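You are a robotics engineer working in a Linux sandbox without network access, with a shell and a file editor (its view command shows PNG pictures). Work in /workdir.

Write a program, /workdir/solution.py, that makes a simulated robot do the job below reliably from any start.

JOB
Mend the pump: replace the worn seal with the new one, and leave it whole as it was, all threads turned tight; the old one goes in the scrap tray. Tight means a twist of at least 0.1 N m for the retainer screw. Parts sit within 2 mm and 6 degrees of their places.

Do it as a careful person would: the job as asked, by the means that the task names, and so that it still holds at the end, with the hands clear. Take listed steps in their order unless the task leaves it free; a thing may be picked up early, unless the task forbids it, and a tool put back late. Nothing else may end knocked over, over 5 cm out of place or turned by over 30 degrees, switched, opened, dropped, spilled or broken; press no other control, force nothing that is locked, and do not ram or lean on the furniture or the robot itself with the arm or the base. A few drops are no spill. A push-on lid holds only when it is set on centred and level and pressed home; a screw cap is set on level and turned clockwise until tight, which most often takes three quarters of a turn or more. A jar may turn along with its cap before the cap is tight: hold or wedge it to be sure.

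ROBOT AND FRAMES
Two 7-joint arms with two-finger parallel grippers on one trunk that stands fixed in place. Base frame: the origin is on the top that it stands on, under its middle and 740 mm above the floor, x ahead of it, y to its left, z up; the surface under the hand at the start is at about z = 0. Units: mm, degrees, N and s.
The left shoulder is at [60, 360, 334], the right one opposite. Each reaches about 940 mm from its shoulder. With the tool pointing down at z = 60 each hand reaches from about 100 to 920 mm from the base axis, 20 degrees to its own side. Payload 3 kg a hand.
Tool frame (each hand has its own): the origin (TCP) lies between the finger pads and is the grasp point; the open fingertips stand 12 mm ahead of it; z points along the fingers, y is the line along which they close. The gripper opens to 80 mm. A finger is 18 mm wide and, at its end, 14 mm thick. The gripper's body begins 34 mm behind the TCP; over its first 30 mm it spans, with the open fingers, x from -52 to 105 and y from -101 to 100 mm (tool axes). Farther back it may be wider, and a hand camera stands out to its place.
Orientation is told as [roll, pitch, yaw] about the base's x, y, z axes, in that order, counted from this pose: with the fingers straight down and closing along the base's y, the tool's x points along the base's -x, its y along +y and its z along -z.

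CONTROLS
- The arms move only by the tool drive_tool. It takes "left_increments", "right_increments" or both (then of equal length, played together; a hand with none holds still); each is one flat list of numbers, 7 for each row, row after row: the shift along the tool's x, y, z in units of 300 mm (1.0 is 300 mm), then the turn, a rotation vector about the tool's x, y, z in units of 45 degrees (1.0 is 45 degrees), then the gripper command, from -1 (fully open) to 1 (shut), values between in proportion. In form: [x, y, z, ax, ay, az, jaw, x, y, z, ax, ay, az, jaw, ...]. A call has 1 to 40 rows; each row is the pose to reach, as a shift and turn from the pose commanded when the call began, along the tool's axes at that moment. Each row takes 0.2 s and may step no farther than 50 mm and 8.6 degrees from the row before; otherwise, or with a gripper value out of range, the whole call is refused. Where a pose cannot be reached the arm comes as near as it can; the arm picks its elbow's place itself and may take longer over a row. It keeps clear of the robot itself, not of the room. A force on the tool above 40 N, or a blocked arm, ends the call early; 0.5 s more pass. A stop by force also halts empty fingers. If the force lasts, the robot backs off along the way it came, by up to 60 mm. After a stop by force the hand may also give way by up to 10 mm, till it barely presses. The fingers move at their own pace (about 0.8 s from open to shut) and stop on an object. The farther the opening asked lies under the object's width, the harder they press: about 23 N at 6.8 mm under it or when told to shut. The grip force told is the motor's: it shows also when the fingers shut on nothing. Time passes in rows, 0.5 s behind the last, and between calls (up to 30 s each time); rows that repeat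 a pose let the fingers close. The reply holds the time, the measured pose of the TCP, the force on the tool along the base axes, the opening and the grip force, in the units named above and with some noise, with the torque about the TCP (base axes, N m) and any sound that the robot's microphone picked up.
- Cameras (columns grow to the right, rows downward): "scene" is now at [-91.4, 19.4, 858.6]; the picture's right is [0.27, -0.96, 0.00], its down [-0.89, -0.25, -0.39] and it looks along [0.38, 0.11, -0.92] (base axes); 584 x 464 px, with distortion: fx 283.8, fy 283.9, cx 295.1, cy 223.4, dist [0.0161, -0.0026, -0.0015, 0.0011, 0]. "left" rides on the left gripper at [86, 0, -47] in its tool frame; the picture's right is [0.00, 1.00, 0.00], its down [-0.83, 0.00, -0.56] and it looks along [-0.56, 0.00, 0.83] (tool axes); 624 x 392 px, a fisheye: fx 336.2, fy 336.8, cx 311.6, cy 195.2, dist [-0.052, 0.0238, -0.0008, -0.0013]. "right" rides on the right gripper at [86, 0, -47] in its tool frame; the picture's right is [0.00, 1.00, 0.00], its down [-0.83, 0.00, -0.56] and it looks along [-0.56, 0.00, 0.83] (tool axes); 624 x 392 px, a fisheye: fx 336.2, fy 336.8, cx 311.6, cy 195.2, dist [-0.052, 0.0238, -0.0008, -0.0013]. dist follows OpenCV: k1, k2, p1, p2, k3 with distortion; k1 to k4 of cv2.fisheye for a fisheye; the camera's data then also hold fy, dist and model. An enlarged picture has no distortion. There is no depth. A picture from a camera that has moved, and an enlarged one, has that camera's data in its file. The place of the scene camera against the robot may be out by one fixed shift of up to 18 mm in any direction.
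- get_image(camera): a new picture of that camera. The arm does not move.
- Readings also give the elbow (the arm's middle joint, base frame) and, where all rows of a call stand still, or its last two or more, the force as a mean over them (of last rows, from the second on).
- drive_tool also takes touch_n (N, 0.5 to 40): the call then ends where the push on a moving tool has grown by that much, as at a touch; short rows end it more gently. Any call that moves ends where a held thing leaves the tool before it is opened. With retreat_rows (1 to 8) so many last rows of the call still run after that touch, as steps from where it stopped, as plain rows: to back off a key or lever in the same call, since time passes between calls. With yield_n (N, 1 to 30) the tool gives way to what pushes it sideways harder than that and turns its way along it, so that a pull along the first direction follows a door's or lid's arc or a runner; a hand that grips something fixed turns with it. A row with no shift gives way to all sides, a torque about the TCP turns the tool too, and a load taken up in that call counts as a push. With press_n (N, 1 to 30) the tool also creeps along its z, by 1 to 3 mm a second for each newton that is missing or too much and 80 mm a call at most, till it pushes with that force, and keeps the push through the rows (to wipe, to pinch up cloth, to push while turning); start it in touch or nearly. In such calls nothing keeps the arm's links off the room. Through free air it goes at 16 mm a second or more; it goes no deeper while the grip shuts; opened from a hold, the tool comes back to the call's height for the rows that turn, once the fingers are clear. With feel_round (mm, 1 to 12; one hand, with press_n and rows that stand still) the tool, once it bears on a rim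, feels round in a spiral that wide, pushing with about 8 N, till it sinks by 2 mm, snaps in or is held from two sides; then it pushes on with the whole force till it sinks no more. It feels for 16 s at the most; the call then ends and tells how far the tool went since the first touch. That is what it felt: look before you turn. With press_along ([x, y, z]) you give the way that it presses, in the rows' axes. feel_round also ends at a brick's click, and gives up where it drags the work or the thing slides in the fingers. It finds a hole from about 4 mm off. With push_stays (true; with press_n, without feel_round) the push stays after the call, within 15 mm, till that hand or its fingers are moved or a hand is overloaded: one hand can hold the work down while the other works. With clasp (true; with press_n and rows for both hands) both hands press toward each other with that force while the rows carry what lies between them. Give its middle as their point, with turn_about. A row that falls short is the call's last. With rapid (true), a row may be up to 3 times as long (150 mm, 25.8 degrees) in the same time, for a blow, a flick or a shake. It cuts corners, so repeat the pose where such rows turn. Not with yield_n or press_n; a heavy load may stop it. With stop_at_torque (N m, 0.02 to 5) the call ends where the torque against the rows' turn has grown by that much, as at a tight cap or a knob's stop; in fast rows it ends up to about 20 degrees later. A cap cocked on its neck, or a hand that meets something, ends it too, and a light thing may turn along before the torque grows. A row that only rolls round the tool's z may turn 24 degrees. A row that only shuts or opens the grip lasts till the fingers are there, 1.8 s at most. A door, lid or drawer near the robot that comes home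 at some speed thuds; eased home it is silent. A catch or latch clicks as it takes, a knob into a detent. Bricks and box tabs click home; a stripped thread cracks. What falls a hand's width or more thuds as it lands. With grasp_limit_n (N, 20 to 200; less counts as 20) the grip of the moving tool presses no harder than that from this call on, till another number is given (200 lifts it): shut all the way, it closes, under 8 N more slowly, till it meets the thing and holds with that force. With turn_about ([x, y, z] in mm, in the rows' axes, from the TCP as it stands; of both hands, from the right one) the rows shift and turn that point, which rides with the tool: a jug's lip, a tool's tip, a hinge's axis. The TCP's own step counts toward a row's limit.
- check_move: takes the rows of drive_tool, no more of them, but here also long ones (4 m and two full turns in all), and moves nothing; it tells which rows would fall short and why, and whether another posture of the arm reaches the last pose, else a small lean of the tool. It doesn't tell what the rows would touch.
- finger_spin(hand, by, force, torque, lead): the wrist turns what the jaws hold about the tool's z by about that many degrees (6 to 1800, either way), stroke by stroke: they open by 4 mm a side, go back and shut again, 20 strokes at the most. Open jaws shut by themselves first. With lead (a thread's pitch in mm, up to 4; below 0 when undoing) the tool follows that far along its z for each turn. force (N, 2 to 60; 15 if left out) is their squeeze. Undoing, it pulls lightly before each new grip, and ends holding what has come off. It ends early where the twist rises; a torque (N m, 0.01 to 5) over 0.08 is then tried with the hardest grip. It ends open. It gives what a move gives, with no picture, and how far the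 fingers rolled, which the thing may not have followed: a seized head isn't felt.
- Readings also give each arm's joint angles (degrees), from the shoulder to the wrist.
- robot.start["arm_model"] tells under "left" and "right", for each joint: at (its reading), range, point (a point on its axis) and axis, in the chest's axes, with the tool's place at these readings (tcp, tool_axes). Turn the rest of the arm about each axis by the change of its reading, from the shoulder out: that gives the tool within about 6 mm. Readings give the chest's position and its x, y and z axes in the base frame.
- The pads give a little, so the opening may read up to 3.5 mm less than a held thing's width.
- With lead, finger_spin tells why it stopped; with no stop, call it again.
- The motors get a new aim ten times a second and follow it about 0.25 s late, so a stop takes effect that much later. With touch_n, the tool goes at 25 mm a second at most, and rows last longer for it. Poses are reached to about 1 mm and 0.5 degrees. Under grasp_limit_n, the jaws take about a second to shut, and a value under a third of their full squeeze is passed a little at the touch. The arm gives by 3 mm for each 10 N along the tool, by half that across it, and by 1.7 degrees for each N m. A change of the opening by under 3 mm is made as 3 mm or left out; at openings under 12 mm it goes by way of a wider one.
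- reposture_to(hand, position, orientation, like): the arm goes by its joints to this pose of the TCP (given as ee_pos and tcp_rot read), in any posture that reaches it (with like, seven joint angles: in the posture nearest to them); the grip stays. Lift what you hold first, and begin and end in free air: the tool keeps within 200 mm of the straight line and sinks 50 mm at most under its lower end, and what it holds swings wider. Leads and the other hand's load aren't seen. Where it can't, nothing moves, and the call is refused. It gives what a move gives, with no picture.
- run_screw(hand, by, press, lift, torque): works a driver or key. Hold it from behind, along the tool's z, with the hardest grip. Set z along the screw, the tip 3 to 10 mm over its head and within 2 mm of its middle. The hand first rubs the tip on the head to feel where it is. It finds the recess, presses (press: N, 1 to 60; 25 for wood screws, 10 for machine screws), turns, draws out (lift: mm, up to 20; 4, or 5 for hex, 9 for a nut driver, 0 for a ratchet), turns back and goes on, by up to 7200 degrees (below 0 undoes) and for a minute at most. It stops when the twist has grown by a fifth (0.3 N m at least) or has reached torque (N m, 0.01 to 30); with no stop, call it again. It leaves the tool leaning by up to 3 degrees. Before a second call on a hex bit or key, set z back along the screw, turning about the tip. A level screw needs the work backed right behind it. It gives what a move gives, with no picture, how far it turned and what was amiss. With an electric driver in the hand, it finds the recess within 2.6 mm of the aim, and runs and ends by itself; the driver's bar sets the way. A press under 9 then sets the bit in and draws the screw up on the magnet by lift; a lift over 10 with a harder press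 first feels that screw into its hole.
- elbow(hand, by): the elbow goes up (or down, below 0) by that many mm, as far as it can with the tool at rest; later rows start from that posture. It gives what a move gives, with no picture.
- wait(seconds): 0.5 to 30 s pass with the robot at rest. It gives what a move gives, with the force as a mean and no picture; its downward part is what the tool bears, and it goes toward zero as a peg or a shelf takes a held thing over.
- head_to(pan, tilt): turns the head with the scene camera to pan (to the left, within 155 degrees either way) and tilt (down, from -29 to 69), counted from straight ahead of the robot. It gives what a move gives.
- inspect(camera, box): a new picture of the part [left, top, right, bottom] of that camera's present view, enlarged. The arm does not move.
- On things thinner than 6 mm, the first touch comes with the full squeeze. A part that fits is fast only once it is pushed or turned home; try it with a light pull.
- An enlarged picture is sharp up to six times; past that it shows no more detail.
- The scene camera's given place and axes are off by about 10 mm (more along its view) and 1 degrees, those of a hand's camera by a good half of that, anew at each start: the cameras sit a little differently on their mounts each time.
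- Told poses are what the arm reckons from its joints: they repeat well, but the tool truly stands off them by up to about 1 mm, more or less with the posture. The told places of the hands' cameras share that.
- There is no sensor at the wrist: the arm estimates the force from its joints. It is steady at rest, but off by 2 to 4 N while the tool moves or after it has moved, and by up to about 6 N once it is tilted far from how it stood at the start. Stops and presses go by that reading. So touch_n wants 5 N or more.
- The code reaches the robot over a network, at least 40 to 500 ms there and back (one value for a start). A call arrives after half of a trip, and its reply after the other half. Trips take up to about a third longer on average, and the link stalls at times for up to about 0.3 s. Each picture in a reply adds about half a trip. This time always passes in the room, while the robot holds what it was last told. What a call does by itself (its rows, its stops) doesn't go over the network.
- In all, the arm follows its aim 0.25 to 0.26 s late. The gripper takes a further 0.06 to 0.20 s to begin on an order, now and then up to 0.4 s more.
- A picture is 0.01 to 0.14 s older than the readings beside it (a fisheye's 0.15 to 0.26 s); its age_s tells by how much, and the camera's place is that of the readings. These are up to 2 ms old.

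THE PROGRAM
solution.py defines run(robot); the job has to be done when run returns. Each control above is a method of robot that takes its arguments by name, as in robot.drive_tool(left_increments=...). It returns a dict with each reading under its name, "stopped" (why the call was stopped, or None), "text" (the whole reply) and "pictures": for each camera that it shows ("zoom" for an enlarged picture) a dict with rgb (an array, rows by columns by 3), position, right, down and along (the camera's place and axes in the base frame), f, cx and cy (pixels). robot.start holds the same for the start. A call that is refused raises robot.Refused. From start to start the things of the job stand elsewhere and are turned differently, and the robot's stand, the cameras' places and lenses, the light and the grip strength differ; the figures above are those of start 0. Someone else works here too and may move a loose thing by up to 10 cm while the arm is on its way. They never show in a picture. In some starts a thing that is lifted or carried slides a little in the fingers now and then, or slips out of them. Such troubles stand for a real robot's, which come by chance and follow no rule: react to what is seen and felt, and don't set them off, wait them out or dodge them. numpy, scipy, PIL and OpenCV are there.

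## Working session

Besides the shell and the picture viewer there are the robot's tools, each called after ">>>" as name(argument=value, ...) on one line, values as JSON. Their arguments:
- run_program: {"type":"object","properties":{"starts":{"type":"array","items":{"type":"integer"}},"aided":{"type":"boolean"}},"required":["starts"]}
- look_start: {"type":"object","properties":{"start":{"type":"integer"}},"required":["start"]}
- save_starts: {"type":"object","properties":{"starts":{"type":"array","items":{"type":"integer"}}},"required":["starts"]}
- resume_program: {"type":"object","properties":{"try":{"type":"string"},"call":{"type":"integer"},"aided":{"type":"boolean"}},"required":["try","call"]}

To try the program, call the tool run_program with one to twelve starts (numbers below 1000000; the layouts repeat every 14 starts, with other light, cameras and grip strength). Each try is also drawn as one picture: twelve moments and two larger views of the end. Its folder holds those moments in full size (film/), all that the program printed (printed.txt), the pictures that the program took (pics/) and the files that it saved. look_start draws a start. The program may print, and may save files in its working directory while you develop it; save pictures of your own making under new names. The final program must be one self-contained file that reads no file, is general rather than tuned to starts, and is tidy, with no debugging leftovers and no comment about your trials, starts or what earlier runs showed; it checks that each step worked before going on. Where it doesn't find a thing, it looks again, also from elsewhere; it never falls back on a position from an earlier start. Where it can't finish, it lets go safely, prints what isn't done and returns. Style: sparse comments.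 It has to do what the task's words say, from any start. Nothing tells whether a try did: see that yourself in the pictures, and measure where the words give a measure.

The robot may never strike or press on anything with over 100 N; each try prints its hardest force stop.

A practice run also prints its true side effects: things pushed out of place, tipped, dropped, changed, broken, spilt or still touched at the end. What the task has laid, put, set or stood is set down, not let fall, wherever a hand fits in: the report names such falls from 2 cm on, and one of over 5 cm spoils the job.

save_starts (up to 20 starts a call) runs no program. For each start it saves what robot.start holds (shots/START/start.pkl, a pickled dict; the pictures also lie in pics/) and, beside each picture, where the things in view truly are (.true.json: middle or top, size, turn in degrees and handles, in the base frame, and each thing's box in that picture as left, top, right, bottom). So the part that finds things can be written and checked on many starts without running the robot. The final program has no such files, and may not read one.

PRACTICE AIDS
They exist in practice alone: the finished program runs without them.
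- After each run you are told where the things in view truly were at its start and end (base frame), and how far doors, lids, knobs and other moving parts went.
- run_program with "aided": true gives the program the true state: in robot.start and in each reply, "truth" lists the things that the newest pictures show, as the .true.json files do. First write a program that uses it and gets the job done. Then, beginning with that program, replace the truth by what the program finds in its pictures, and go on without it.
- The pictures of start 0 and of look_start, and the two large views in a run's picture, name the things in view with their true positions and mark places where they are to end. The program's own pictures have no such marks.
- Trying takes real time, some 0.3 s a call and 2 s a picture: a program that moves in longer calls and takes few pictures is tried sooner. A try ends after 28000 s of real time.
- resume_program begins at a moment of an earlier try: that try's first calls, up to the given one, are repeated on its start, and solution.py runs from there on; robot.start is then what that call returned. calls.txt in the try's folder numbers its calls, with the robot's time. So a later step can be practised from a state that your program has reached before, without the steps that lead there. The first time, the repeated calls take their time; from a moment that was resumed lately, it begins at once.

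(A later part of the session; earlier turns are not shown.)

```bash
cd /workdir && cat dev/base.py dev/vision.py
```

```text
from contextlib import suppress
from functools import cache, cached_property
from itertools import product

import cv2
import numpy as np
from scipy.optimize import least_squares
from scipy.spatial import KDTree
from scipy.spatial.transform import Rotation as Rot

UP = np.array([0.0, 0.0, 1.0])
DOWN = np.diag([-1.0, 1.0, -1.0])
FLIP = np.diag([1.0, -1.0, -1.0])


class Trouble(Exception):
    """A step did not work and cannot be put right."""


class Dropped(Trouble):
    """The hand has lost what it held."""


def vec(*a):
    return np.array(a, float)


def distance(a, b):
    return np.linalg.norm(np.subtract(a, b), axis=-1)


def at_height(p, z):
    return vec(p[0], p[1], z)


def heading(deg):
    return vec(np.cos(np.radians(deg)), np.sin(np.radians(deg)), 0)


def bearing(v):
    return float(np.degrees(np.arctan2(v[1], v[0])))


def wrap(deg, period=360):
    return (deg + period / 2) % period - period / 2


def frame(yaw, pitch=0.0, roll=0.0):
    return Rot.from_euler("xyz", [roll, pitch, yaw], degrees=True).as_matrix() @ DOWN


def turned(yaw):
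    return frame(yaw) @ DOWN


def leaning(towards, lean, yaw):
    """The tool pointing down, with its wrist leant towards a bearing."""
    return Rot.from_rotvec(heading(towards + 90) * lean, degrees=True).as_matrix() @ frame(yaw)


def yaw_of(R):
    """The yaw of the nearest pose in which the tool points down."""
    return bearing([R[1, 1] - R[0, 0], -R[1, 0] - R[0, 1]])


def tilt(R):
    return float(np.degrees(np.arccos(np.clip(R[2, 2], -1, 1))))


def angle_between(R, S):
    return float(np.degrees(np.arccos(np.clip((np.sum(R * S) - 1) / 2, -1, 1))))


def angles(R):
    return Rot.from_matrix(R @ DOWN).as_euler("xyz", degrees=True)


# Heights over the bench.
CYLINDER_SEAT, SEAL_SEAT, RETAINER_SEAT = 110, 130, 131.7
SCREW_ENTERED, SCREW_TIGHT, SCREW_LOOSE = 138, 150, 156
STAND_TOP, TRAY_FLOOR, TRAY_RIM, BLOCK_TOP, DRIVER_TOP, LEAFLET_TOP = 16, 4, 34, 70, 226, 270
# The pump about its piston, as x and y ranges and a height.
PUMP_BOXES = [(-59, 55, -48, 170, 12), (-42, 42, -32, 152, 98), (-46, 46, -28, 28, 110),
              (-64, -30, 36, 84, 112), (-50, 50, 88, 155, 227)]

# Joint angles.
PARK = [2, -55, 0, 105, 0, 160, -45]
MIDWAY = [30, -20, 0, 120, 0, 80, -100]
WAITING = [25, -25, 0, 125, 0, 80, 0]
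ELBOW_OUT = [28, 50, 72, 83, -49, 81, -78]

WORK_YAW = 120
CAMERA = vec(86, 0, -47)
# Where the right hand waits: empty, with the driver, and with the driver during a search.
AWAY, HOLDING, ASIDE = ((vec(*p), frame(35)) for p in ([420, -560, 420], [560, -270, 380], [490, -400, 400]))
PASSING_PART = vec(450, 0, 350), frame(-90, -88)
PASSING_DRIVER = vec(460, -40, 425), frame(-65, -88)
STATION, REACHING = vec(390, -10, 532), frame(-105, -88)
OVERVIEWS = [(vec(20, -30, 330), frame(120, 30)), (vec(90, -60, 350), frame(180, 25))]
# Yaw, pitch, and how far the tool stands aside and back from what it looks at.
RIGHT_SIGHTINGS = [(30, 0, 0, 150), (90, 0, 50, 70), (120, 20, 0, 60), (180, 0, 0, 70), (180, -15, -40, 140)]
LEFT_SIGHTINGS = [(-90, 0, 0, 150), (180, -15, -40, 140), (180, 0, 0, 70), (120, 20, 0, 60), (100, 0, 50, 70)]


class View:
    """A picture and its camera; `fix` corrects the camera's place and axes, `gain` its colour cast."""

    def __init__(self, picture, fix=np.zeros(6), gain=1.0):
        self.picture, self.fix, self.gain = picture, fix, gain
        self.rgb = (picture["rgb"] / 255 * gain).astype(np.float32) if "rgb" in picture else None
        axes = Rot.from_matrix([picture["right"], picture["down"], picture["along"]]).as_matrix()
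        self.eye = picture["position"] + fix[:3] @ axes
        self.axes = Rot.from_rotvec(fix[3:], degrees=True).as_matrix() @ axes
        self.f = vec(picture["f"], picture.get("fy", picture["f"]))
        self.middle = vec(picture["cx"], picture["cy"])

    def project(self, points):
        c = (np.asarray(points, float) - self.eye) @ self.axes.T
        xy = c[..., :2] / np.maximum(c[..., 2:], 1e-3)
        if "dist" in self.picture:
            k, r = self.picture["dist"], np.linalg.norm(xy, axis=-1, keepdims=True) + 1e-9
            t = np.arctan(r) if self.picture.get("model") == "fisheye" else np.minimum(r, 2)
            xy = xy * t / r * (1 + k[0] * t**2 + k[1] * t**4)
        return xy * self.f + self.middle

    def scale(self, point):
        """Pixels to the millimetre."""
        return self.f[0] / np.linalg.norm(point - self.eye)

    def sees(self, points):
        uv = self.project(points)
        return np.all((uv > 2) & (uv < vec(*self.rgb.shape[1::-1]) - 3), axis=-1)

    def blurred(self, sigma):
        return cv2.GaussianBlur(self.rgb, (0, 0), max(sigma, 0.6))

    @cached_property
    def field(self):
        return edge_field(self.blurred(1.2))

    def edges(self, sigma):
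        """The edge field, widened so that a clear edge counts about 1."""
        sigma = max(sigma, 1.2)
        return cv2.GaussianBlur(self.field, (0, 0), sigma) * np.float32(2.5 * sigma)

    def colours(self, points, sigma=1.0):
        return sample(self.blurred(sigma), self.project(points), cv2.BORDER_CONSTANT)

    def plan(self, centre, half, step, R=np.eye(3)):
        """The picture laid out on a plane: its colours and their places."""
        s = np.arange(-half, half + step / 2, step)
        grid = centre + s[:, None, None] * R[:, 0] + s[None, :, None] * R[:, 1]
        return self.colours(grid, 0.5 * step * self.scale(centre)), grid


def meeting(*lines):
    """The point nearest to lines that are each given by two points."""
    across = [np.eye(3) - np.outer(b - a, b - a) / distance(a, b) ** 2 for a, b in lines]
    return np.linalg.solve(sum(across), sum(A @ a for A, (a, _) in zip(across, lines)))


def sample(image, uv, border=cv2.BORDER_REPLICATE):
    flat = uv.reshape(-1, uv.shape[-2], 2).astype(np.float32)
    return cv2.remap(image, flat, None, cv2.INTER_LINEAR, borderMode=border).reshape(*uv.shape[:-1], -1)


def tinted(rgb, hue, spread, saturation, value=0.06):
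    h, s, v = cv2.split(cv2.cvtColor(rgb.reshape(-1, 1, 3), cv2.COLOR_RGB2HSV))
    return ((np.abs(wrap(h - hue)) < spread) & (s > saturation) & (v > value)).reshape(rgb.shape[:-1])


class Blob:
    """The convex patch that a piece of a mask covers on a plan."""

    def __init__(self, outline, grid):
        hull = cv2.convexHull(outline)
        inside = cv2.fillConvexPoly(np.zeros(grid.shape[:2], np.uint8), hull, 1) > 0
        self.points = grid[inside]
        self.centre = self.points.mean(0)
        self.along = np.linalg.eigh(np.cov(self.points.T))[1][:, -1]
        _, size, turn = cv2.minAreaRect(hull)
        self.width, self.length = (np.sort(size) + 1) * np.linalg.norm(grid[1, 0] - grid[0, 0])
        self.turn = wrap(-turn, 90)


def blobs(mask, grid, close=1, which=cv2.RETR_EXTERNAL):
    mask = cv2.morphologyEx(mask.astype(np.uint8), cv2.MORPH_OPEN, np.ones((3, 3)))
    mask = cv2.morphologyEx(mask, cv2.MORPH_CLOSE, cv2.getStructuringElement(cv2.MORPH_ELLIPSE, (close, close)))
    outlines = cv2.findContours(mask, which, cv2.CHAIN_APPROX_SIMPLE)[0]
    return [Blob(outline, grid) for outline in outlines if cv2.contourArea(outline) > 20]


class Shape:
    """A turned part: its rims (radius, height), solid rings, smooth sides (radius, foot, top) and further lines."""

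    def __init__(self, rims=(), rings=(), sides=(), lines=()):
        self.lines = [circle(r, z) for r, z in rims] + list(lines)
        self.rims, self.rings, self.sides = rims, np.reshape(rings, (-1, 4)), sides
        self.points = np.vstack(self.lines)
        self.height, self.radius = self.points[:, 2].max(), distance(self.points[:, :2], 0).max()

    def visible(self, eye):
        """The points of its edges that show from there, and their directions."""
        lines = self.lines + [stroke(side * r + UP * foot, side * r + UP * top) for r, foot, top in self.sides
                              for side in (heading(bearing(eye) + 90), heading(bearing(eye) - 90))]
        points, tangents = np.vstack(lines), np.vstack([np.gradient(line, axis=0) for line in lines])
        ray = (eye - points) / distance(eye, points)[:, None]
        on_ray = points + np.geomspace(0.8, 70, 40)[:, None, None] * ray
        r, z = np.hypot(on_ray[..., :1], on_ray[..., 1:2]), on_ray[..., 2:]
        inner, outer, foot, top = self.rings.T
        shown = ~np.any((r >= inner) & (r < outer - 0.2) & (z > foot) & (z < top - 0.2), axis=(0, 2))
        return points[shown], tangents[shown]

    def edges(self, view, p, R):
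        """The points that a view shows, with the doubled directions of their edges in it."""
        points, tangents = self.visible(R.T @ (view.eye - p))
        way = view.project(p + (points + 0.1 * tangents) @ R.T) - view.project(p + points @ R.T)
        doubled, shown = 2 * np.arctan2(way[:, 0], -way[:, 1]), view.sees(p + points @ R.T)
        return points[shown], np.c_[np.cos(doubled), np.sin(doubled)][shown]


def stroke(a, b, spacing=2.0):
    return np.linspace(vec(*a), vec(*b), 2 + int(distance(a, b) / spacing))


def circle(radius, z, centre=(0, 0), arc=(0, 360)):
    a = np.radians(np.arange(*arc, 360 / int(14 + 1.6 * radius)))
    return np.c_[centre[0] + radius * np.cos(a), centre[1] + radius * np.sin(a), np.full(len(a), z)]


def edge_field(rgb):
    """Thin edges, each as its strength times its doubled direction."""
    image = np.sqrt(rgb + 0.01)
    gx, gy = cv2.Sobel(image, cv2.CV_32F, 1, 0), cv2.Sobel(image, cv2.CV_32F, 0, 1)
    power = (gx**2 + gy**2).mean(-1) + 1e-12
    floor = 1.5 * np.median(np.sqrt(power)) + 0.008
    thin = cv2.Canny((gx * 4000).astype(np.int16), (gy * 4000).astype(np.int16),
                     2500 * floor, 4500 * floor, L2gradient=True) > 0
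    field = np.dstack([(gx**2 - gy**2).mean(-1), 2 * (gx * gy).mean(-1)])
    return (field * (thin / (power + floor**2))[..., None]).astype(np.float32)


def peaks(values, grid, least):
    highest = (values == cv2.dilate(values, np.ones((15, 15)))) & (values > least)
    return grid[highest][np.argsort(-values[highest])]


def sweep(view, shape, centre, half, count=4):
    """The likeliest places of a round shape that stands on the plane through centre."""
    total = 0
    for radius, z in shape.rims[:2]:
        step = np.clip(shape.rims[0][0] / 12, 0.6, 1.5)
        rgb, grid = view.plan(centre + UP * z, half, step)
        field = edge_field(cv2.GaussianBlur(rgb, (0, 0), 0.7))
        s = np.arange(-int(radius / step) - 4, int(radius / step) + 5)
        around = s[None] + 1j * s[:, None]
        ring = np.exp(2j * np.angle(around) - (abs(around) - radius / step) ** 2 / 2.5) * step / (2 * np.pi * radius)
        total = total + cv2.filter2D(field[..., 0], -1, ring.real) + cv2.filter2D(field[..., 1], -1, ring.imag)
    return peaks(total, grid, 0.3)[:count] - UP * z


def changes(before, now, centre, radius, ignored):
    """The places on the plane through centre where two pictures from one stance differ most."""
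    old, new = np.sqrt(before.blurred(1)), np.sqrt(now.blurred(1))
    new, near = new * np.median(old / (new + 1e-3), axis=(0, 1)), np.ones((5, 5))
    change = np.clip(np.maximum(new - cv2.dilate(old, near), cv2.erode(old, near) - new).max(-1), 0, 0.2)
    for p, size in ignored:
        cv2.circle(change, np.clip(now.project(p), -999, 1999).astype(int).tolist(), int(size * now.scale(p)), 0, -1)
    _, grid = now.plan(centre, 400, 2)
    change = sample(change, now.project(grid), cv2.BORDER_CONSTANT)[..., 0]
    spots = cv2.GaussianBlur(change, (0, 0), radius / 5) - cv2.GaussianBlur(change, (0, 0), radius)
    return list(peaks(spots, grid, 0.012)[:3])


class Fit:
    """The pose, within `spread` (mm and degrees, axes of R) of a guess, that lays a shape on the views' edges."""

    def __init__(self, views, shape, p, spread, R=np.eye(3), pivot=0.0):
        seen = [(view, *shape.edges(view, p, R)) for view in (views if isinstance(views, list) else [views])]
        self.p, self.R, self.score, self.count = p, R, 0.0, sum(len(points) for _, points, _ in seen)
        if min(len(points) for _, points, _ in seen) < 12:
            return

        def poses(x):
            turns = R @ Rot.from_rotvec(x[:, 3:], degrees=True).as_matrix()
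            return p + x[:, :3] @ R.T + pivot * (R[:, 2] - turns[:, :, 2]), turns

        rng, spread = np.random.default_rng(0), np.r_[spread, np.zeros(6 - len(spread))]
        x = rng.uniform(-1, 1, (2500, 6)) * spread
        x[:400] *= 0.25
        for blur in np.geomspace(np.clip(spread[:3].max() / 12, 0.4, 1.5), 0.15 * len(seen), 11):
            (places, turns), scores = poses(x), 0
            for view, points, wanted in seen:
                uv = view.project(places[:, None] + points @ turns.transpose(0, 2, 1))
                met = sample(view.edges(blur * view.scale(p)), uv, cv2.BORDER_CONSTANT)
                scores = scores + np.einsum("knc,nc->k", met, wanted) / len(points) / len(seen)
            best = x[np.argsort(-scores)[:30]]
            a, b, c = best[rng.integers(30, size=(3, 300))]
            jitter = rng.normal(size=(300, 6)) * blur * [0.5, 0.5, 0.5, 1.5, 1.5, 1.5]
            x = np.clip(np.vstack([best, a + rng.uniform(0, 0.9, (300, 1)) * (b - c) + jitter]), -spread, spread)
        (self.p,), (self.R,) = poses(best[:1])
        self.score = float(scores.max())

    @property
    def clarity(self):
        """How far the score stands over what chance gives for so many points."""
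        return (self.score - 0.15) * np.sqrt(self.count)


def find_poses(views, shape, near, half):
    """The best fits of a round shape, lying in any way, with its middle in a box about `near`."""
    grid = near + np.stack(np.meshgrid(*[np.arange(-h, h + 1, 2.0) for h in half]), -1)
    shrink = [1 / view.scale(near) for view in views]
    fields = [cv2.resize(view.edges((0.7 + shape.radius / 40) / k), None, fx=k, fy=k, interpolation=cv2.INTER_AREA)
              for view, k in zip(views, shrink)]
    places = [(view.project(grid) + 0.5) * k - 0.5 for view, k in zip(views, shrink)]
    guesses, middle, size = [], shape.height / 2, int(np.hypot(shape.radius, shape.height / 2) * 1.2) + 2
    for n in range(240):
        R, total = leaning(137.5 * n, np.degrees(np.arccos(1 - n / 119.5)), 0) @ DOWN, 0
        for view, k, field, uv in zip(views, shrink, fields, places):
            points, wanted = shape.edges(view, near - R[:, 2] * middle, R)
            offsets = view.project(near + (points - UP * middle) @ R.T) - view.project(near)
            stamp = np.zeros((2 * size + 1, 2 * size + 1, 2), np.float32)
            np.add.at(stamp, tuple(np.rint(offsets * k + size).astype(int).T[::-1]), wanted / max(len(points), 12))
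            met = sum(cv2.filter2D(field[..., c], -1, stamp[..., c], borderType=cv2.BORDER_CONSTANT) for c in (0, 1))
            total = total + sample(met, uv, cv2.BORDER_CONSTANT)
        guesses.append((total.max(), grid.reshape(-1, 3)[total.argmax()] - R[:, 2] * middle, R))
    fits = []
    while guesses and len(fits) < 8:
        _, p, R = max(guesses, key=lambda guess: guess[0])
        guesses = [guess for guess in guesses if guess[2][:, 2] @ R[:, 2] < 0.93]
        rough = Fit(views, shape, p, [6, 6, 6, 14, 14], R, middle)
        fits.append(Fit(views, shape, rough.p, [3, 3, 3, 6, 6], rough.R, middle))
    return sorted(fits, key=lambda fit: (0.35 - fit.score) * fit.count)
```

```bash
cd /workdir && cat dev/driver.py
```

```text
class Driver:
    """The electric driver, worked by the right hand; the left one pushes its bar."""

    name, opening = "driver", 62

    def __init__(self, job):
        self.job, self.link, self.left, self.right = job, job.link, job.left, job.right
        self.held, self.fell, self.hole = False, False, np.full(3, np.inf)

    @staticmethod
    def upright(yaw):
        """The hand leans on the upright driver, so that its camera sees the bit past the bar."""
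        return frame(yaw, -6)

    def plumb(self, R):
        """The nearest axes of the hand with which the bit points straight down."""
        return Rot.from_rotvec(np.cross(UP, R @ self.tip) / self.reach).as_matrix() @ R

    def check(self):
        if not self.right.holds(42):
            raise Dropped("the driver left the hand")

    def stand_by(self, yaw):
        return self.job.pump + [220, -20, 440], self.upright(yaw)

    def go_to_block(self):
        self.job.park()
        self.right.swing(self.stand_by(140))

    def leave_block(self, R):
        self.right.go(self.hole + [15, -80, 240], R)
        self.right.straighten()
        self.right.follow([(self.hole + [20, -160, 380], R), self.stand_by(140)])

    def withdraw(self):
        if distance(self.right.p[:2], self.hole[:2]) < 170:
            self.leave_block(self.right.R)
        self.right.swing(HOLDING if self.held else AWAY)

    def find(self):
        for y in (200, 320, 80):
            self.right.go(vec(250, y, 350), frame(180))
            cross = find_cross(self.right.look(), self.right.level(vec(230, y + 100), DRIVER_TOP), 250)
            cross = cross and find_cross(self.right.zoom(cross[0], 40), cross[0], 30)
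            if cross:
                return cross
        raise Trouble("the driver is not to be found")

    def grip(self, top, R):
        arm = self.right
        arm.go(top + UP * 18, R, rest=0)
        arm.go(top - UP * 28, R, step=5, touch_n=15)
        arm.grip(0)
        self.held, self.reach = arm.holds(42) and arm.p[2] < top[2] - 20, 220 + arm.p[2] - top[2]
        if not self.held:
            arm.grip(self.opening)
            arm.go(top + UP * 45, R, step=15)
        return self.held

    def take_from_block(self):
        arm = self.right
        arm.opening = 80
        self.go_to_block()
        for _ in range(4):
            top, turn = self.find()
            self.hole, R = arm.level(top, BLOCK_TOP), self.upright(180 + turn)
            arm.go(self.hole + [15, -80, 240], R)
            arm.reposture(ELBOW_OUT)
            arm.go(top + UP * 45, R)
            cross = find_cross(arm.zoom(top, 45), top, 30)
            if cross:
                self.hole, self.R = arm.level(cross[0], BLOCK_TOP), self.upright(180 + cross[1])
                note("cross", cross[0].round(1), round(cross[1], 1))  #D
                if self.grip(cross[0], self.R):
                    arm.rise(80, step=8)
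                    self.check()
                    return self.leave_block(self.R)
        raise Trouble("the driver cannot be gripped")

    def find_fallen(self, near):
        for view, _ in self.job.lookouts(near):
            handle = find_handle(view, self.left.level(view.eye, 38), 450)
            handle = handle and find_handle(self.job.look_down(handle[0], 0, 130), handle[0], 130)
            if handle:
                return handle
        return None

    def pick_up(self, middle, tipwards):
        """Lifts the lying driver with the left hand. From a poor grip it is laid in the open for a better one."""
        job, arm = self.job, self.left
        leans = sorted(product((2, 25, -25, 45, -45), (0, 22, -22)), key=lambda lean: abs(lean[0]) + 2 * abs(lean[1]))
        grips = [(arm.level(middle + tipwards * along, 22 + 0.4 * abs(roll)),
                  frame(bearing(tipwards), 0, roll) @ DOWN @ frame(turn, pitch))
                 for (pitch, roll), along, turn in product(leans, (42, 15, -15, -42), (180, 0))]
        arm.opening = self.opening
        p, R = job.choose(grips, self)
        job.travel(p + UP * 120, R)
        arm.go(p, R, step=5, touch_n=14)
        if arm.p[2] < p[2] + 20:
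            arm.grip(0)
        arm.rise(70, step=6, rest=3)
        if distance(p, grips[0][0]) > 1 or tilt(R) < 175 or not arm.holds(42):
            arm.rise(210, step=15)
            x, _, z = tipwards @ R
            job.put_down(arm, frame(180 * (x > 0), np.degrees(np.arctan(z / x))))
            raise Dropped("the fallen driver is not well gripped")

    def green_end(self):
        """The way of the bar's green end, in the left hand's axes."""
        arm = self.left
        bar, ways = arm.p + arm.R[:, 0] * 19.5, np.array([[0, 1, 0], [0, -1, 0], [0, 0, -1]])
        spots = bar + (19 * ways[:, None] + stroke((-9, 0, 0), (9, 0, 0), 1)) @ arm.R.T
        colours = arm.zoom(bar, 40).colours(spots)
        green = (tinted(colours, *GREEN).sum(1) - tinted(colours, *RED).sum(1)) @ ways
        note("!!! green", green, tinted(colours, *GREEN).sum(1), tinted(colours, *RED).sum(1))  #D
        return green * (abs(green) == abs(green).max())

    def hand_over(self):
        left, right, green = self.left, self.right, self.green_end()
        self.job.stand_back()
        left.swing(PASSING_DRIVER)
        top, R, sights = left.p + UP * 98, self.upright(bearing(-left.R @ green)), []
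        right.opening = self.opening
        right.swing((top + [0, -160, 70], R))
        for aside in (45, 0):
            right.go(top + UP * 50 - R[:, 0] * aside, R)
            view = right.zoom(top, 45)
            cross = find_cross(view, top, 30)
            sights += [(view.eye, cross[0])] if cross else []
        note("!!! hand-over", top.round(1), len(sights) == 2 and meeting(*sights).round(1), true("electric cross screwdriver"))  #D
        if not left.holds(42):
            raise Dropped("the driver left the hand")
        if len(sights) < 2 or not self.grip(meeting(*sights), R):
            raise Trouble("the driver cannot be handed over")
        left.grip(80)
        left.go(left.p - left.R[:, 2] * 110, step=15)
        right.go(right.p - [0, 100, 0])
        self.job.stand_back()

    def fetch(self):
        if self.fell:
            lost = self.right.p if self.left.p[2] > 300 else self.left.p
            self.withdraw()
            self.job.come_to_pump()
            handle = self.find_fallen(lost)
            if handle:
                self.pick_up(*handle)
                return self.hand_over()
        self.take_from_block()

    def use(self, work, *args):
        """Does a piece of work with the driver, taking it up again if it slips out."""
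        self.job.stand_back()
        for _ in range(5):
            try:
                if not self.held:
                    self.fetch()
                return work(*args)
            except Dropped:
                note("!!! dropped driver", self.right.p)  #D
                self.held, self.fell, self.right.opening = False, True, 80
        raise Trouble("the driver does not stay in the hand")

    def measure(self):
        """Finds the bit's tip in the hand and the way that the bar is set, against the bare bench."""
        arm = self.right
        self.check()
        p, R, depth = arm.p, arm.R @ self.upright(0).T @ DOWN, self.reach - 98
        view = arm.zoom(p + R @ [0, 0, self.reach - 25], 50)
        rgb, grid = view.plan(p + R @ [20, 0, depth], 22, 0.1, R)
        bars = [blob for blob in blobs(tinted(rgb, *GREEN), grid, 5) if blob.width > 3 and blob.length > 7]
        if not bars:
            raise Trouble("the driver's bar is not to be seen")
        bar = (max(bars, key=lambda blob: len(blob.points)).points - p) @ R
        end = bar[:, 0].max()
        self.inward = np.ptp(bar[:, 0]) < 12.5
        lean = vec(end - (20.1 if self.inward else 30.1), 0.65 * bar[bar[:, 0] > end - 4, 1].mean(), depth) / depth
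        bit = Fit(view, BIT, p + R @ lean * self.reach, [4.5, 2.5], R @ FLIP)
        self.tip = (bit.p - p if bit.score > 0.35 else R @ lean * self.reach) @ arm.R
        note("tip", (lean * self.reach).round(1), ((bit.p - p) @ R).round(1), round(bit.score, 2), np.ptp(bar[:, 0]).round(1), true_tip(arm, R))  #D

    def set_way(self, inward):
        for attempt in range(4):
            self.right.swing(self.stand_by(90))
            self.measure()
            if self.inward == inward:
                return
            self.push_bar(1 if inward else -1, 12 + 3 * attempt)
        raise Trouble("the driver's bar does not shift")

    def push_bar(self, sign, force):
        left, right = self.left, self.right
        R = self.upright(-15)
        bar, ahead, push = STATION + R @ self.tip * (1 - 102.5 / self.reach), heading(-105), sign * heading(-15)
        right.swing((STATION - [0, 100, 0], R))
        self.job.stand_back()
        left.opening = 80
        left.swing((bar - ahead * 110, REACHING))
        right.go(STATION, R)
        around = bar - UP * 3 - ahead * 4
        left.go(around - ahead * 30 - push * 3, REACHING, rest=0)
        if not left.go(around - push * 3, REACHING, step=5, touch_n=12, rest=0):
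            left.go(around + push * 6, REACHING, step=5, rest=0)
            left.go(around + push * 26, REACHING, step=1.5, touch_n=force, rest=0)
            note("switch", ((left.p - around) @ push).round(1), self.link.heard("click"))  #D
            left.go(around + push * 5, REACHING, step=5, rest=0)
        left.go(bar - ahead * 110, REACHING)
        right.go(STATION - [0, 100, 0], R)
        self.job.stand_back()

    def find_head(self, height):
        """The screw's head if it stands at this height, and the height that it seems to have."""
        arm, pump = self.right, self.job.pump
        arm.go(at_height(pump, self.reach + 190), self.upright(90))
        view = arm.zoom(arm.level(pump, 145), 32)
        retainer = Fit(view, RETAINER, arm.level(pump, RETAINER_SEAT), [8, 8])
        head = Fit(view, HEAD, arm.level(retainer.p, height), [5, 5])
        if min(retainer.score, head.score) < 0.3:
            raise Trouble("the screw is not to be seen")
        seen = meeting((view.eye, head.p), (retainer.p, retainer.p + UP))[2] - arm.table
        note("head", (head.p - pump).round(1), seen.round(1))  #D
        return head.p, seen

    def run_on(self, head, inward):
        """Presses the bit on the screw till it goes no farther; tells whether the clutch slipped."""
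        arm, R = self.right, self.plumb(self.upright(90))
        p, clicked = head - R @ self.tip, False
        arm.go(p + UP * 16, R, step=10, rest=0)
        if not arm.go(p + UP * 4, R, step=3, touch_n=7, rest=0):
            arm.go(p - UP * 14, R, step=1, touch_n=6, rest=0)
        zs = [round(arm.p[2] - p[2], 1)]  #D
        if arm.p[2] - p[2] > 2.5:
            self.reach += arm.p[2] - p[2] + 1
        for k in range(7):
            z = arm.p[2]
            arm.press(14, 2)
            clicked |= self.link.heard("click")
            zs.append((round(arm.p[2] - p[2], 1), arm.read("ft_torque")[2], int(clicked)))  #D
            if k > 0 and abs(arm.p[2] - z) < 0.4:
                break
        note("screw", *zs, round(arm.p[2] - arm.table - self.reach + 2.7, 1), (arm.p - p)[:2].round(1))  #D
        arm.go(arm.p + UP * 2, turned(3 if inward else 0) @ arm.R, step=1, rest=0)
        arm.rise(10, step=2, rest=0)
        arm.rise(20, step=8, rest=0)
        return clicked

    def drive(self, inward):
        before, after = (SCREW_LOOSE, SCREW_TIGHT) if inward else (SCREW_TIGHT, SCREW_LOOSE)
        for nudge in (0, 0, 2, -2, 4, -4):
            self.set_way(inward)
            head, seen = self.find_head(before)
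            if abs(seen - after) < 2:
                head, _ = self.find_head(after)
            clicked = self.run_on(head + [0, nudge, 0], inward)
            _, seen = self.find_head(after)
            if clicked == inward and abs(seen - after) < 3:
                return
        raise Trouble("the screw does not go " + ("tight" if inward else "loose"))

    def find_hole(self):
        for shift in (0, -60, 50):
            self.right.go(self.hole + [15, shift - 80, 240], self.R)
            for p in sweep(self.right.look(), HOLE, self.hole, 130):
                view = self.right.zoom(p, 20)
                hole = Fit(view, HOLE, p, [4, 4])
                if hole.score > 0.4 and tinted(view.colours(hole.p + circle(14, 0)), *ORANGE).mean() > 0.8:
                    return hole.p
        raise Trouble("the hole in the tool block is not to be found")

    def put_back(self):
        self.set_way(inward=False)
        arm, R = self.right, self.plumb(self.R)
        self.go_to_block()
        arm.follow([(self.hole + [20, -160, 380], R), (self.hole + [15, -80, 240], R)])
        arm.reposture(ELBOW_OUT)
        for _ in range(3):
            self.hole = self.find_hole()
            arm.go(self.hole + UP * 35 - R @ self.tip, R)
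            hole = Fit(arm.zoom(self.hole, 20), HOLE, self.hole, [8, 8])
            if hole.score < 0.35:
                continue
            p = hole.p - R @ self.tip
            arm.go(p + UP * 10, R, step=8, rest=0)
            for _ in range(3):
                arm.go(p - UP * 70, R, step=3, touch_n=9, rest=0)
                note("driver down", (arm.p - p).round(1), arm.read("contact_force"))  #D
                if p[2] - arm.p[2] > 58:
                    break
                if p[2] - arm.p[2] < 8:
                    arm.press(6, 1, feel_round=4)
            if p[2] - arm.p[2] > 50:
                arm.grip(80)
                self.held = False
                arm.rise(80, step=15, rest=0)
                return self.withdraw()
            arm.go(p + UP * 35, R, step=8)
        raise Trouble("the driver does not go into its block")
```

```bash
cd /workdir && cat dev/shapes.py dev/motion.py dev/parts.py
```

```text
BLUE, GREEN, RED, ORANGE = (222, 22, 0.45), (134, 20, 0.45), (357, 14, 0.5), (28, 18, 0.22)
REED = [circle(5, 48.4, (0, 10), (0, 180)), circle(5, 48.4, (0, -10), (180, 360)),
        stroke((5, -10, 48.4), (5, 10, 48.4), 0.9), stroke((-5, -10, 48.4), (-5, 10, 48.4), 0.9)]
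EAR = [stroke((27, 10, 0), (41, 10, 0)), stroke((27, -10, 0), (41, -10, 0)), stroke((43, -8, 0), (43, 8, 0)),
       circle(3.4, 0, (34, 0))]
EARS = [line * [side, 1, 1] + UP * z for line in EAR for side in (1, -1) for z in (0, 7)]
FINS = [(28.5, z) for z in (14.7, 16.8, 20.7, 22.8, 26.7, 28.8, 32.7, 34.8, 38.7)]
TURNING = ([(26, 47), (25, 48), (26, 42.2), (25.9, 0), (24, 0), (22, 2.2)] + FINS,
           [(0, 28.5, 14.7, 38.7), (0, 26, 14, 47), (0, 25, 14, 48), (22.1, 26, 2.2, 15), (24.1, 26, 0, 3)])
BARREL = Shape(*TURNING)
TRIM = Shape(rings=TURNING[1], lines=REED + EARS)
CYLINDER = Shape(*TURNING, lines=REED + EARS)
PISTON = Shape([(10.1, 4.2), (11, 3.2), (3.8, 4.2), (2.8, 3.2)], [(3.8, 10.4, 0, 4.2), (3, 11, 0, 3.2)])
SEAL = Shape([(20.75, 8.5), (11.25, 2), (19.7, 8.2), (21.35, 1.2), (11.25, 0)],
             [(19.8, 21.4, 0, 7.5), (19.8, 20.8, 0, 8.4), (11.3, 21.4, 0, 2)])
LIP = Shape(lines=[circle(r, z, arc=(-65, 66)) for r, z in ((20.75, 8.5), (19.7, 8.2), (21.35, 1.2))])
RETAINER = Shape([(19.35, 5.9), (12.6, 15), (19.1, 0.5), (12.1, 0), (11.3, 0.8)],
                 [(12.2, 19.3, 0.6, 5.9), (0, 12.7, 3.5, 15)], [(12.6, 6, 15)])
SCREW = Shape([(5.4, 24.7), (4.4, 26), (5.4, 21.8), (2, 0)], [(0, 2.5, 0, 23), (0, 5.4, 21.8, 25)],
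              [(2.5, 1, 20.5), (2.5, 2, 21.5), (5.4, 22, 24.5)])
CORNERS = [(42, 57, 0), (-42, 57, 0), (-42, -57, 0), (42, -57, 0)]
TRAY = Shape(lines=[stroke(CORNERS[k - 1], CORNERS[k], 3.5) for k in range(4)])
HOLE = Shape([(5.5, 0), (3.5, -2.6)])
HEAD = Shape([(5.4, -0.9), (4.4, 0.4)])
BIT = Shape(lines=[stroke((0, 2.85, 9), (0, 2.85, 20), 1.7), stroke((0, -2.85, 9), (0, -2.85, 20), 1.7),
                   circle(2.85, 9, arc=(-70, 71)), circle(2.85, 9, arc=(-60, 61))])


def find_reed(view, near, half=35):
    """The blue valve reed on the cylinder's top."""
    rgb, grid = view.plan(near, half, 0.15)
    blue = cv2.GaussianBlur((rgb[..., 2] - rgb[..., 1]) / (rgb[..., 2] + rgb[..., 1] + 0.02), (0, 0), 1.5)
    found = [blob for level in np.arange(0.02, 0.16, 0.02) for blob in blobs(blue > level, grid, 15)
             if 25 < blob.length < 35 and 2.5 < blob.length / blob.width < 3.6]
    return found[(len(found) - 1) // 2] if found else None


def find_cross(view, near, half):
    """The white cross on the driver's top: its middle and its turn."""
    rgb, grid = view.plan(near, half, 1.0)
    blue = tinted(rgb, *BLUE)
    ring = cv2.circle(np.zeros((27, 27), np.float32), (13, 13), 12, 1)
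    inside = cv2.filter2D(blue.astype(np.float32), -1, ring / ring.sum()) > 0.9
    if not (inside & ~blue).any():
        return None
    middle = grid[inside][rgb[inside, 0].argmax()]
    rgb, grid = view.plan(middle, 12, 0.15)
    points = grid[rgb[..., 0] > (np.median(rgb[..., 0]) + rgb[..., 0].max()) / 2]
    spokes = (points - points.mean(0)) @ [1, 1j, 0]
    return points.mean(0), np.degrees(np.angle((spokes**4).sum())) / 4


def find_tray(view, near, half):
    rgb, grid = view.plan(near, half, 1.0)
    for blob in blobs(tinted(rgb, *RED), grid, 7):
        if 45 < blob.width < 125 and 80 < blob.length < 150:
            return blob
    return None


def find_handle(view, near, half):
    """The lying driver: the middle of its handle and the way to its tip."""
    rgb, grid = view.plan(near, half, 1.0)
    bar = grid[tinted(rgb, *RED) | tinted(rgb, *GREEN)]
    for blob in blobs(tinted(rgb, *BLUE), grid, 7):
        ahead, behind = (np.sum(distance(bar, blob.centre + blob.along * end) < 30) for end in (62, -62))
        if 95 < blob.length < 160 and 36 < blob.width < 80 and ahead != behind:
            return blob.centre, blob.along * np.sign(ahead - behind)
    return None


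def mat_tint(view, near):
    hue, saturation, value = np.median(cv2.cvtColor(view.plan(near, 130, 4)[0], cv2.COLOR_RGB2HSV), axis=(0, 1))
    return hue, 25, 0.5 * saturation, 0.55 * value


def mat_end(view, tint, near):
    """How far ahead of the robot the mat meets the wall."""
    rgb, grid = view.plan(near, 300, 3)
    return grid[tinted(rgb, tint[0], 12, tint[2]).mean(1) > 0.2, 0, 0].max(initial=near[0])


def bare_bench(views, tint):
    """A test for whether places are empty: some view shows the bench's mat behind them."""
    mats = [tinted(view.blurred(0.6), *tint).astype(np.float32) for view in views]
    return lambda points: sum(sample(mat, view.project(points), cv2.BORDER_CONSTANT)[..., 0]
                              for view, mat in zip(views, mats)) > 0.5


def islands(view, tint, centre, size):
    """The places of things of about this size that lie by themselves on the mat."""
    rgb, grid = view.plan(centre, 330, 1.2)
    return [blob.centre for blob in blobs(~tinted(rgb, *tint), grid, 1, cv2.RETR_LIST) if 0.4 < blob.length / size < 1.5]


def in_the_open(view, tint, place, radius):
    """Whether the mat or the tray shows around a place."""
    around = view.colours(place + circle(radius + 20, 0))
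    return (tinted(around, *tint) | tinted(around, *RED)).mean() > 0.3


def free_spot(view, wish, taken):
    _, grid = view.plan(wish, 200, 4)
    room = 4 * cv2.distanceTransform(bare_bench([view], mat_tint(view, wish))(grid).astype(np.uint8), cv2.DIST_L2, 5)
    for p in taken:
        room = np.minimum(room, distance(grid, p) - 55)
    merit = np.minimum(room, 50) - 0.1 * distance(grid, wish)
    return grid.reshape(-1, 3)[merit.argmax()]


class Link:
    """The robot's controls and its newest readings."""

    def __init__(self, robot):
        self.robot, self.now = robot, robot.start

    def __call__(self, name, **args):
        reply = getattr(self.robot, name)(**args)
        if "left_ee_pos" in reply:
            self.now = reply
        return reply

    def heard(self, sound):
        return any(line.startswith("heard") and sound in line for line in self.now["text"].split("\n"))

    def look(self, camera, *corrections):
        return View(self("get_image", camera=camera)["pictures"][camera], *corrections)

    def zoom(self, camera, view, point, radius):
        size = vec(*view.rgb.shape[1::-1])
        half = int(np.clip(radius * view.scale(point), 52, size[1] / 2 - 1))
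        u, v = np.clip(view.project(point), half, size - half).astype(int).tolist()
        reply = self("inspect", camera=camera, box=[u - half, v - half, u + half, v + half])
        return View(reply["pictures"]["zoom"], view.fix, view.gain)


class Arm:
    def __init__(self, link, side):
        self.link, self.side = link, side
        self.model = link.now["arm_model"][side]
        self.chest = vec(*link.now["chest position"])
        self.shoulder = self.chest + self.model["point"][0]
        self.first = self.p, self.R, link.now["pictures"][side]
        self.opening, self.fix, self.gain, self.table = 80.0, np.zeros(6), 1.0, 0.0

    def read(self, name):
        return np.array(self.link.now[f"{self.side}_{name}"], float)

    p = property(lambda self: self.read("ee_pos"))
    R = property(lambda self: frame(*self.read("tcp_rot")[::-1]))
    q = property(lambda self: self.read("joint angles"))

    def holds(self, width):
        return -4.5 < self.read("finger_gap") - width < 2.3 and self.read("grasp_force") > 2

    def level(self, p, height):
        return at_height(p, self.table + height)

    def look(self):
        return self.link.look(self.side, self.fix, self.gain)

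    def zoom(self, point, radius):
        p, R, picture = self.first
        return self.link.zoom(self.side, View(picture, self.fix, self.gain), p + R @ self.R.T @ (point - self.p), radius)

    def calibrate(self, mark, stances):
        """Finds the camera's mounting error and cast from views of the cylinder's top; returns its place and turn."""
        prior, sightings, greys = np.r_[np.zeros(6), mark], [], []
        weights = 0.15 / vec(4, 4, 4, 0.5, 0.5, 0.5, 100, 100, 2)

        def misses(x):
            seen = [(View(camera, x[:6]).project(x[6:]) - uv) / scale for camera, uv, scale in sightings]
            return np.r_[np.ravel(seen), (x - prior) * weights]

        for yaw, pitch, aside, back in stances:
            R = frame(yaw, pitch)
            for farther in (0, 25):
                self.go(mark - R @ [0, aside, back + farther], R)
                view = self.zoom(mark, 40 if sightings else 75)
                reed = find_reed(view, mark, 35 if sightings else 70)
                if reed:
                    break
            else:
                raise Trouble(f"the {self.side} camera does not find the cylinder")
            camera = {key: value for key, value in view.picture.items() if key != "rgb"}
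            sightings.append((camera, view.project(reed.centre), view.scale(mark)))
            solved = least_squares(misses, np.r_[self.fix, mark])
            self.fix, mark = solved.x[:6], solved.x[6:]
            greys += list(view.colours(reed.centre + circle(20, 0)) + 1e-3)
        self.gain = np.median(np.mean(greys, 1, keepdims=True) / greys, 0)
        self.table = mark[2] - prior[8]
        note("cal", self.side, solved.x.round(3).tolist(), np.abs(solved.fun[:-9]).max().round(2))  #D
        return mark, wrap(bearing(reed.along) - 90, 180)

    def row(self, p, R):
        turn = Rot.from_matrix(self.R.T @ R).as_rotvec(degrees=True)
        return [*((p - self.p) @ self.R / 300).tolist(), *(turn / 45).tolist(), 1 - self.opening / 40]

    def can_reach(self, *poses):
        rows = [x for pose in poses for x in self.row(*pose)]
        return self.link("check_move", **{f"{self.side}_increments": rows})["text"].startswith("every")

    def play(self, poses, **options):
        """Sends poses as rows; tells whether a touch ended the move."""
        while poses:
            rows = [self.row(*pose) for pose in poses[:40]]
            count = next((k for k, row in enumerate(rows) if np.linalg.norm(row[3:6]) > 3.7), len(rows))
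            reply = self.link("drive_tool", **{f"{self.side}_increments": sum(rows[:count], [])}, **options)
            stopped = reply["stopped"]
            if stopped and "left the tool" in stopped:
                raise Dropped(stopped)
            if stopped and options:
                return True
            if stopped or (distance(self.p, poses[count - 1][0]) > 15 and "press_n" not in options):
                raise Trouble(stopped or f"the {self.side} arm falls short")
            poses = poses[count:]
        return False

    def follow(self, way, step=40.0, rest=1, **options):
        p, R, legs = self.p, self.R, []
        for p1, R1 in way:
            turn = Rot.from_matrix(R.T @ R1).as_rotvec()
            legs.append((p, R, p1 - p, turn, max(distance(p1, p) / step, np.degrees(distance(turn, 0)) / 7.5, 1e-3)))
            p, R = p1, R1
        ends = np.cumsum([0] + [leg[4] for leg in legs])
        pace = np.ones(int(np.ceil(ends[-1])))
        if step > 10 and ends[-1] > 1:
            pace = np.r_[0.5, pace[1:], 0.5]
        poses = []
        for s in np.cumsum(pace) / pace.sum() * ends[-1]:
            k = int(np.clip(np.searchsorted(ends, s) - 1, 0, len(legs) - 1))
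            p, R, shift, turn, rows = legs[k]
            share = (s - ends[k]) / rows
            poses.append((p + shift * share, R @ Rot.from_rotvec(turn * share).as_matrix()))
        return self.play(poses + poses[-1:] * rest, **options)

    def go(self, p, R=None, **options):
        return self.follow([(p, self.R if R is None else R)], **options)

    def rise(self, by, **options):
        return self.go(self.p + UP * by, **options)

    def hop(self, p, R, height):
        self.follow([(at_height(self.p, max(height, self.p[2])), self.R), (at_height(p, max(height, p[2])), R), (p, R)])

    def grip(self, opening, limit=200):
        self.opening = min(opening, 80)
        with suppress(Dropped):
            self.play([(self.p, self.R)], grasp_limit_n=limit)

    def press(self, force, seconds, **options):
        self.play([(self.p, self.R)] * round(seconds * 5), press_n=force, press_along=(-self.R[2]).tolist(), **options)

    def shifted(self, q):
        """How the first joints, at these angles, turn and shift the rest of the arm's model."""
        m, R, t = self.model, np.eye(3), self.chest
        for axis, point, angle, at in zip(m["axis"], np.array(m["point"]), q, m["at"]):
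            S = Rot.from_rotvec(np.radians(angle - at) * np.array(axis)).as_matrix()
            t, R = t + R @ (point - S @ point), R @ S
        return t, R

    def pose_at(self, q):
        t, R = self.shifted(q)
        return R @ self.model["tcp"] + t, Rot.from_matrix(R @ np.transpose(self.model["tool_axes"])).as_matrix()

    def wrist_at(self, q):
        """The middles of the wrist and of the forearm's bulge beside it."""
        t, R = self.shifted(q[:5])
        return [t + R @ (self.model["point"][5] - aside * vec(*self.model["axis"][5])) for aside in (0, 75)]

    def posture(self, p, R):
        """Joint angles for a pose, with the elbow up."""
        sign, towards = self.model["axis"][0][2], bearing(p - self.shoulder)
        low, high = np.transpose(self.model["range"])
        twist = wrap(sign * (towards - yaw_of(R)) + 45) - 45

        def miss(q):
            p1, R1 = self.pose_at(q)
            return np.r_[p1 - p, 200 * Rot.from_matrix(R.T @ R1).as_rotvec(), 0.05 * q[2]]

        seed = np.clip([sign * towards, 0, 0, 130, 0, 50, twist], low + 1, high - 1)
        return least_squares(miss, seed, bounds=(low, high), max_nfev=25).x

    def joint_way(self, *postures):
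        q, way = self.q, []
        for q1 in np.array(postures, float):
            way += [self.pose_at(q + (q1 - q) * k / 8) for k in range(1, 9)]
            q = q1
        return way

    def reposture(self, like, least=3):
        """Swings the elbow round with the tool in its place. A larger change could take a wide way."""
        if least < np.abs(like - self.q).max() < 90 and abs(like[5] - self.q[5]) < 30:
            with suppress(self.link.robot.Refused):
                self.link("reposture_to", hand=self.side, position=self.p.tolist(),
                          orientation=angles(self.R).tolist(), like=[float(a) for a in like])

    def straighten(self):
        self.reposture(self.posture(self.p, self.R), 12)

    def swing(self, *poses):
        """A long move by way of the joints, with the elbow up."""
        self.straighten()
        q, way = self.posture(self.p, self.R), []
        for pose in poses:
            q1 = self.posture(*pose)
            way += [self.pose_at(q + (q1 - q) * k / 8) for k in range(1, 8)] + [pose]
            q = q1
        self.follow(way)
        self.straighten()


class Part:
    """A loose part: the place and axes of its foot, and its grips (width, height) from the top and from the foot."""

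    def __init__(self, name, shape, grips, seat, clear, shut_to=0, limit=25, sure=7):
        self.name, self.shape, self.grips, self.seat, self.clear = name, shape, grips, seat, clear
        self.shut_to, self.limit, self.sure = shut_to, limit, sure
        self.size = np.hypot(2 * shape.radius, shape.height)
        self.rest, self.fell = None, False
        self.stands_at(None)

    width = property(lambda self: self.grips[self.flipped][0])
    opening = property(lambda self: min(self.width + 19, 80))
    contact = property(lambda self: self.p + self.R[:, 2] * self.grips[self.flipped][1])
    middle = property(lambda self: self.p + self.R[:, 2] * self.shape.height / 2)
    points = property(lambda self: self.p + self.shape.points @ self.R.T)
    post = property(lambda self: (self.middle, self.shape.rims[0][0] + 1, self.points[:, 2].max()))
    face = property(lambda self: self.R @ FLIP if self.flipped else self.R)

    def stands_at(self, p, R=np.eye(3)):
        self.p, self.R, self.strayed, self.flipped, self.views = p, R, False, False, []

    def seen_by(self, arm):
        return arm.zoom(self.middle, self.size / 2 + 12)

    def looks_right(self, view, fit):
        body = stroke(UP * 2, UP * 24) if self.shape is SCREW else circle(16, 3)
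        colours = view.colours(fit.p + body @ fit.R.T)
        shade = np.median(colours.max(-1)) / np.median(view.rgb.max(-1))
        if self.shape in (CYLINDER, SCREW):
            return self.shape is CYLINDER or shade < 0.7
        if tinted(colours, *ORANGE).mean() > 0.5:
            return self.name == "new seal"
        return shade < 1.25 if self.name == "worn seal" else self.name == "retainer" and shade > 0.75

    def attach(self, arm):
        self.offset, self.turn = (self.p - arm.p) @ arm.R, arm.R.T @ self.R

    def track(self, arm):
        self.p, self.R = arm.p + arm.R @ self.offset, arm.R @ self.turn

    def tool_pose(self, p, R):
        tool = R @ self.turn.T
        return p - tool @ self.offset, tool

    def resting_pose(self, spot, R):
        """Where the tool, turned to R, is when the part in it comes down on a spot."""
        middle = R @ (self.offset + self.turn[:, 2] * self.shape.height / 2)
        return spot - at_height(middle, ((self.offset + self.shape.points @ self.turn.T) @ R[2]).min()), R


@cache
def hand_outline(opening):
    """Points of the fingers and of the gripper's body, in the tool frame."""
    fingers = [(x, side * (opening / 2 + y), z) for x in np.linspace(-9, 9, 5) for side in (1, -1)
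               for y, z in ((0, 12), (7, 12), (14, 12), (0, -8), (18, -8), (0, -24), (28, -24))]
    body = [(side * x, y, z) for x, z in ((21, -34), (32, -100)) for side in (1, -1) for y in range(-100, 101, 20)]
    body += [(x, y, z) for x, z in ((-52, -34), (-52, -75), (95, -40), (105, -56)) for y in (-17, 0, 17)]
    return np.array(fingers), np.vstack([body] + [circle(55, z)[::8] for z in (-120, -180, -240)])
```

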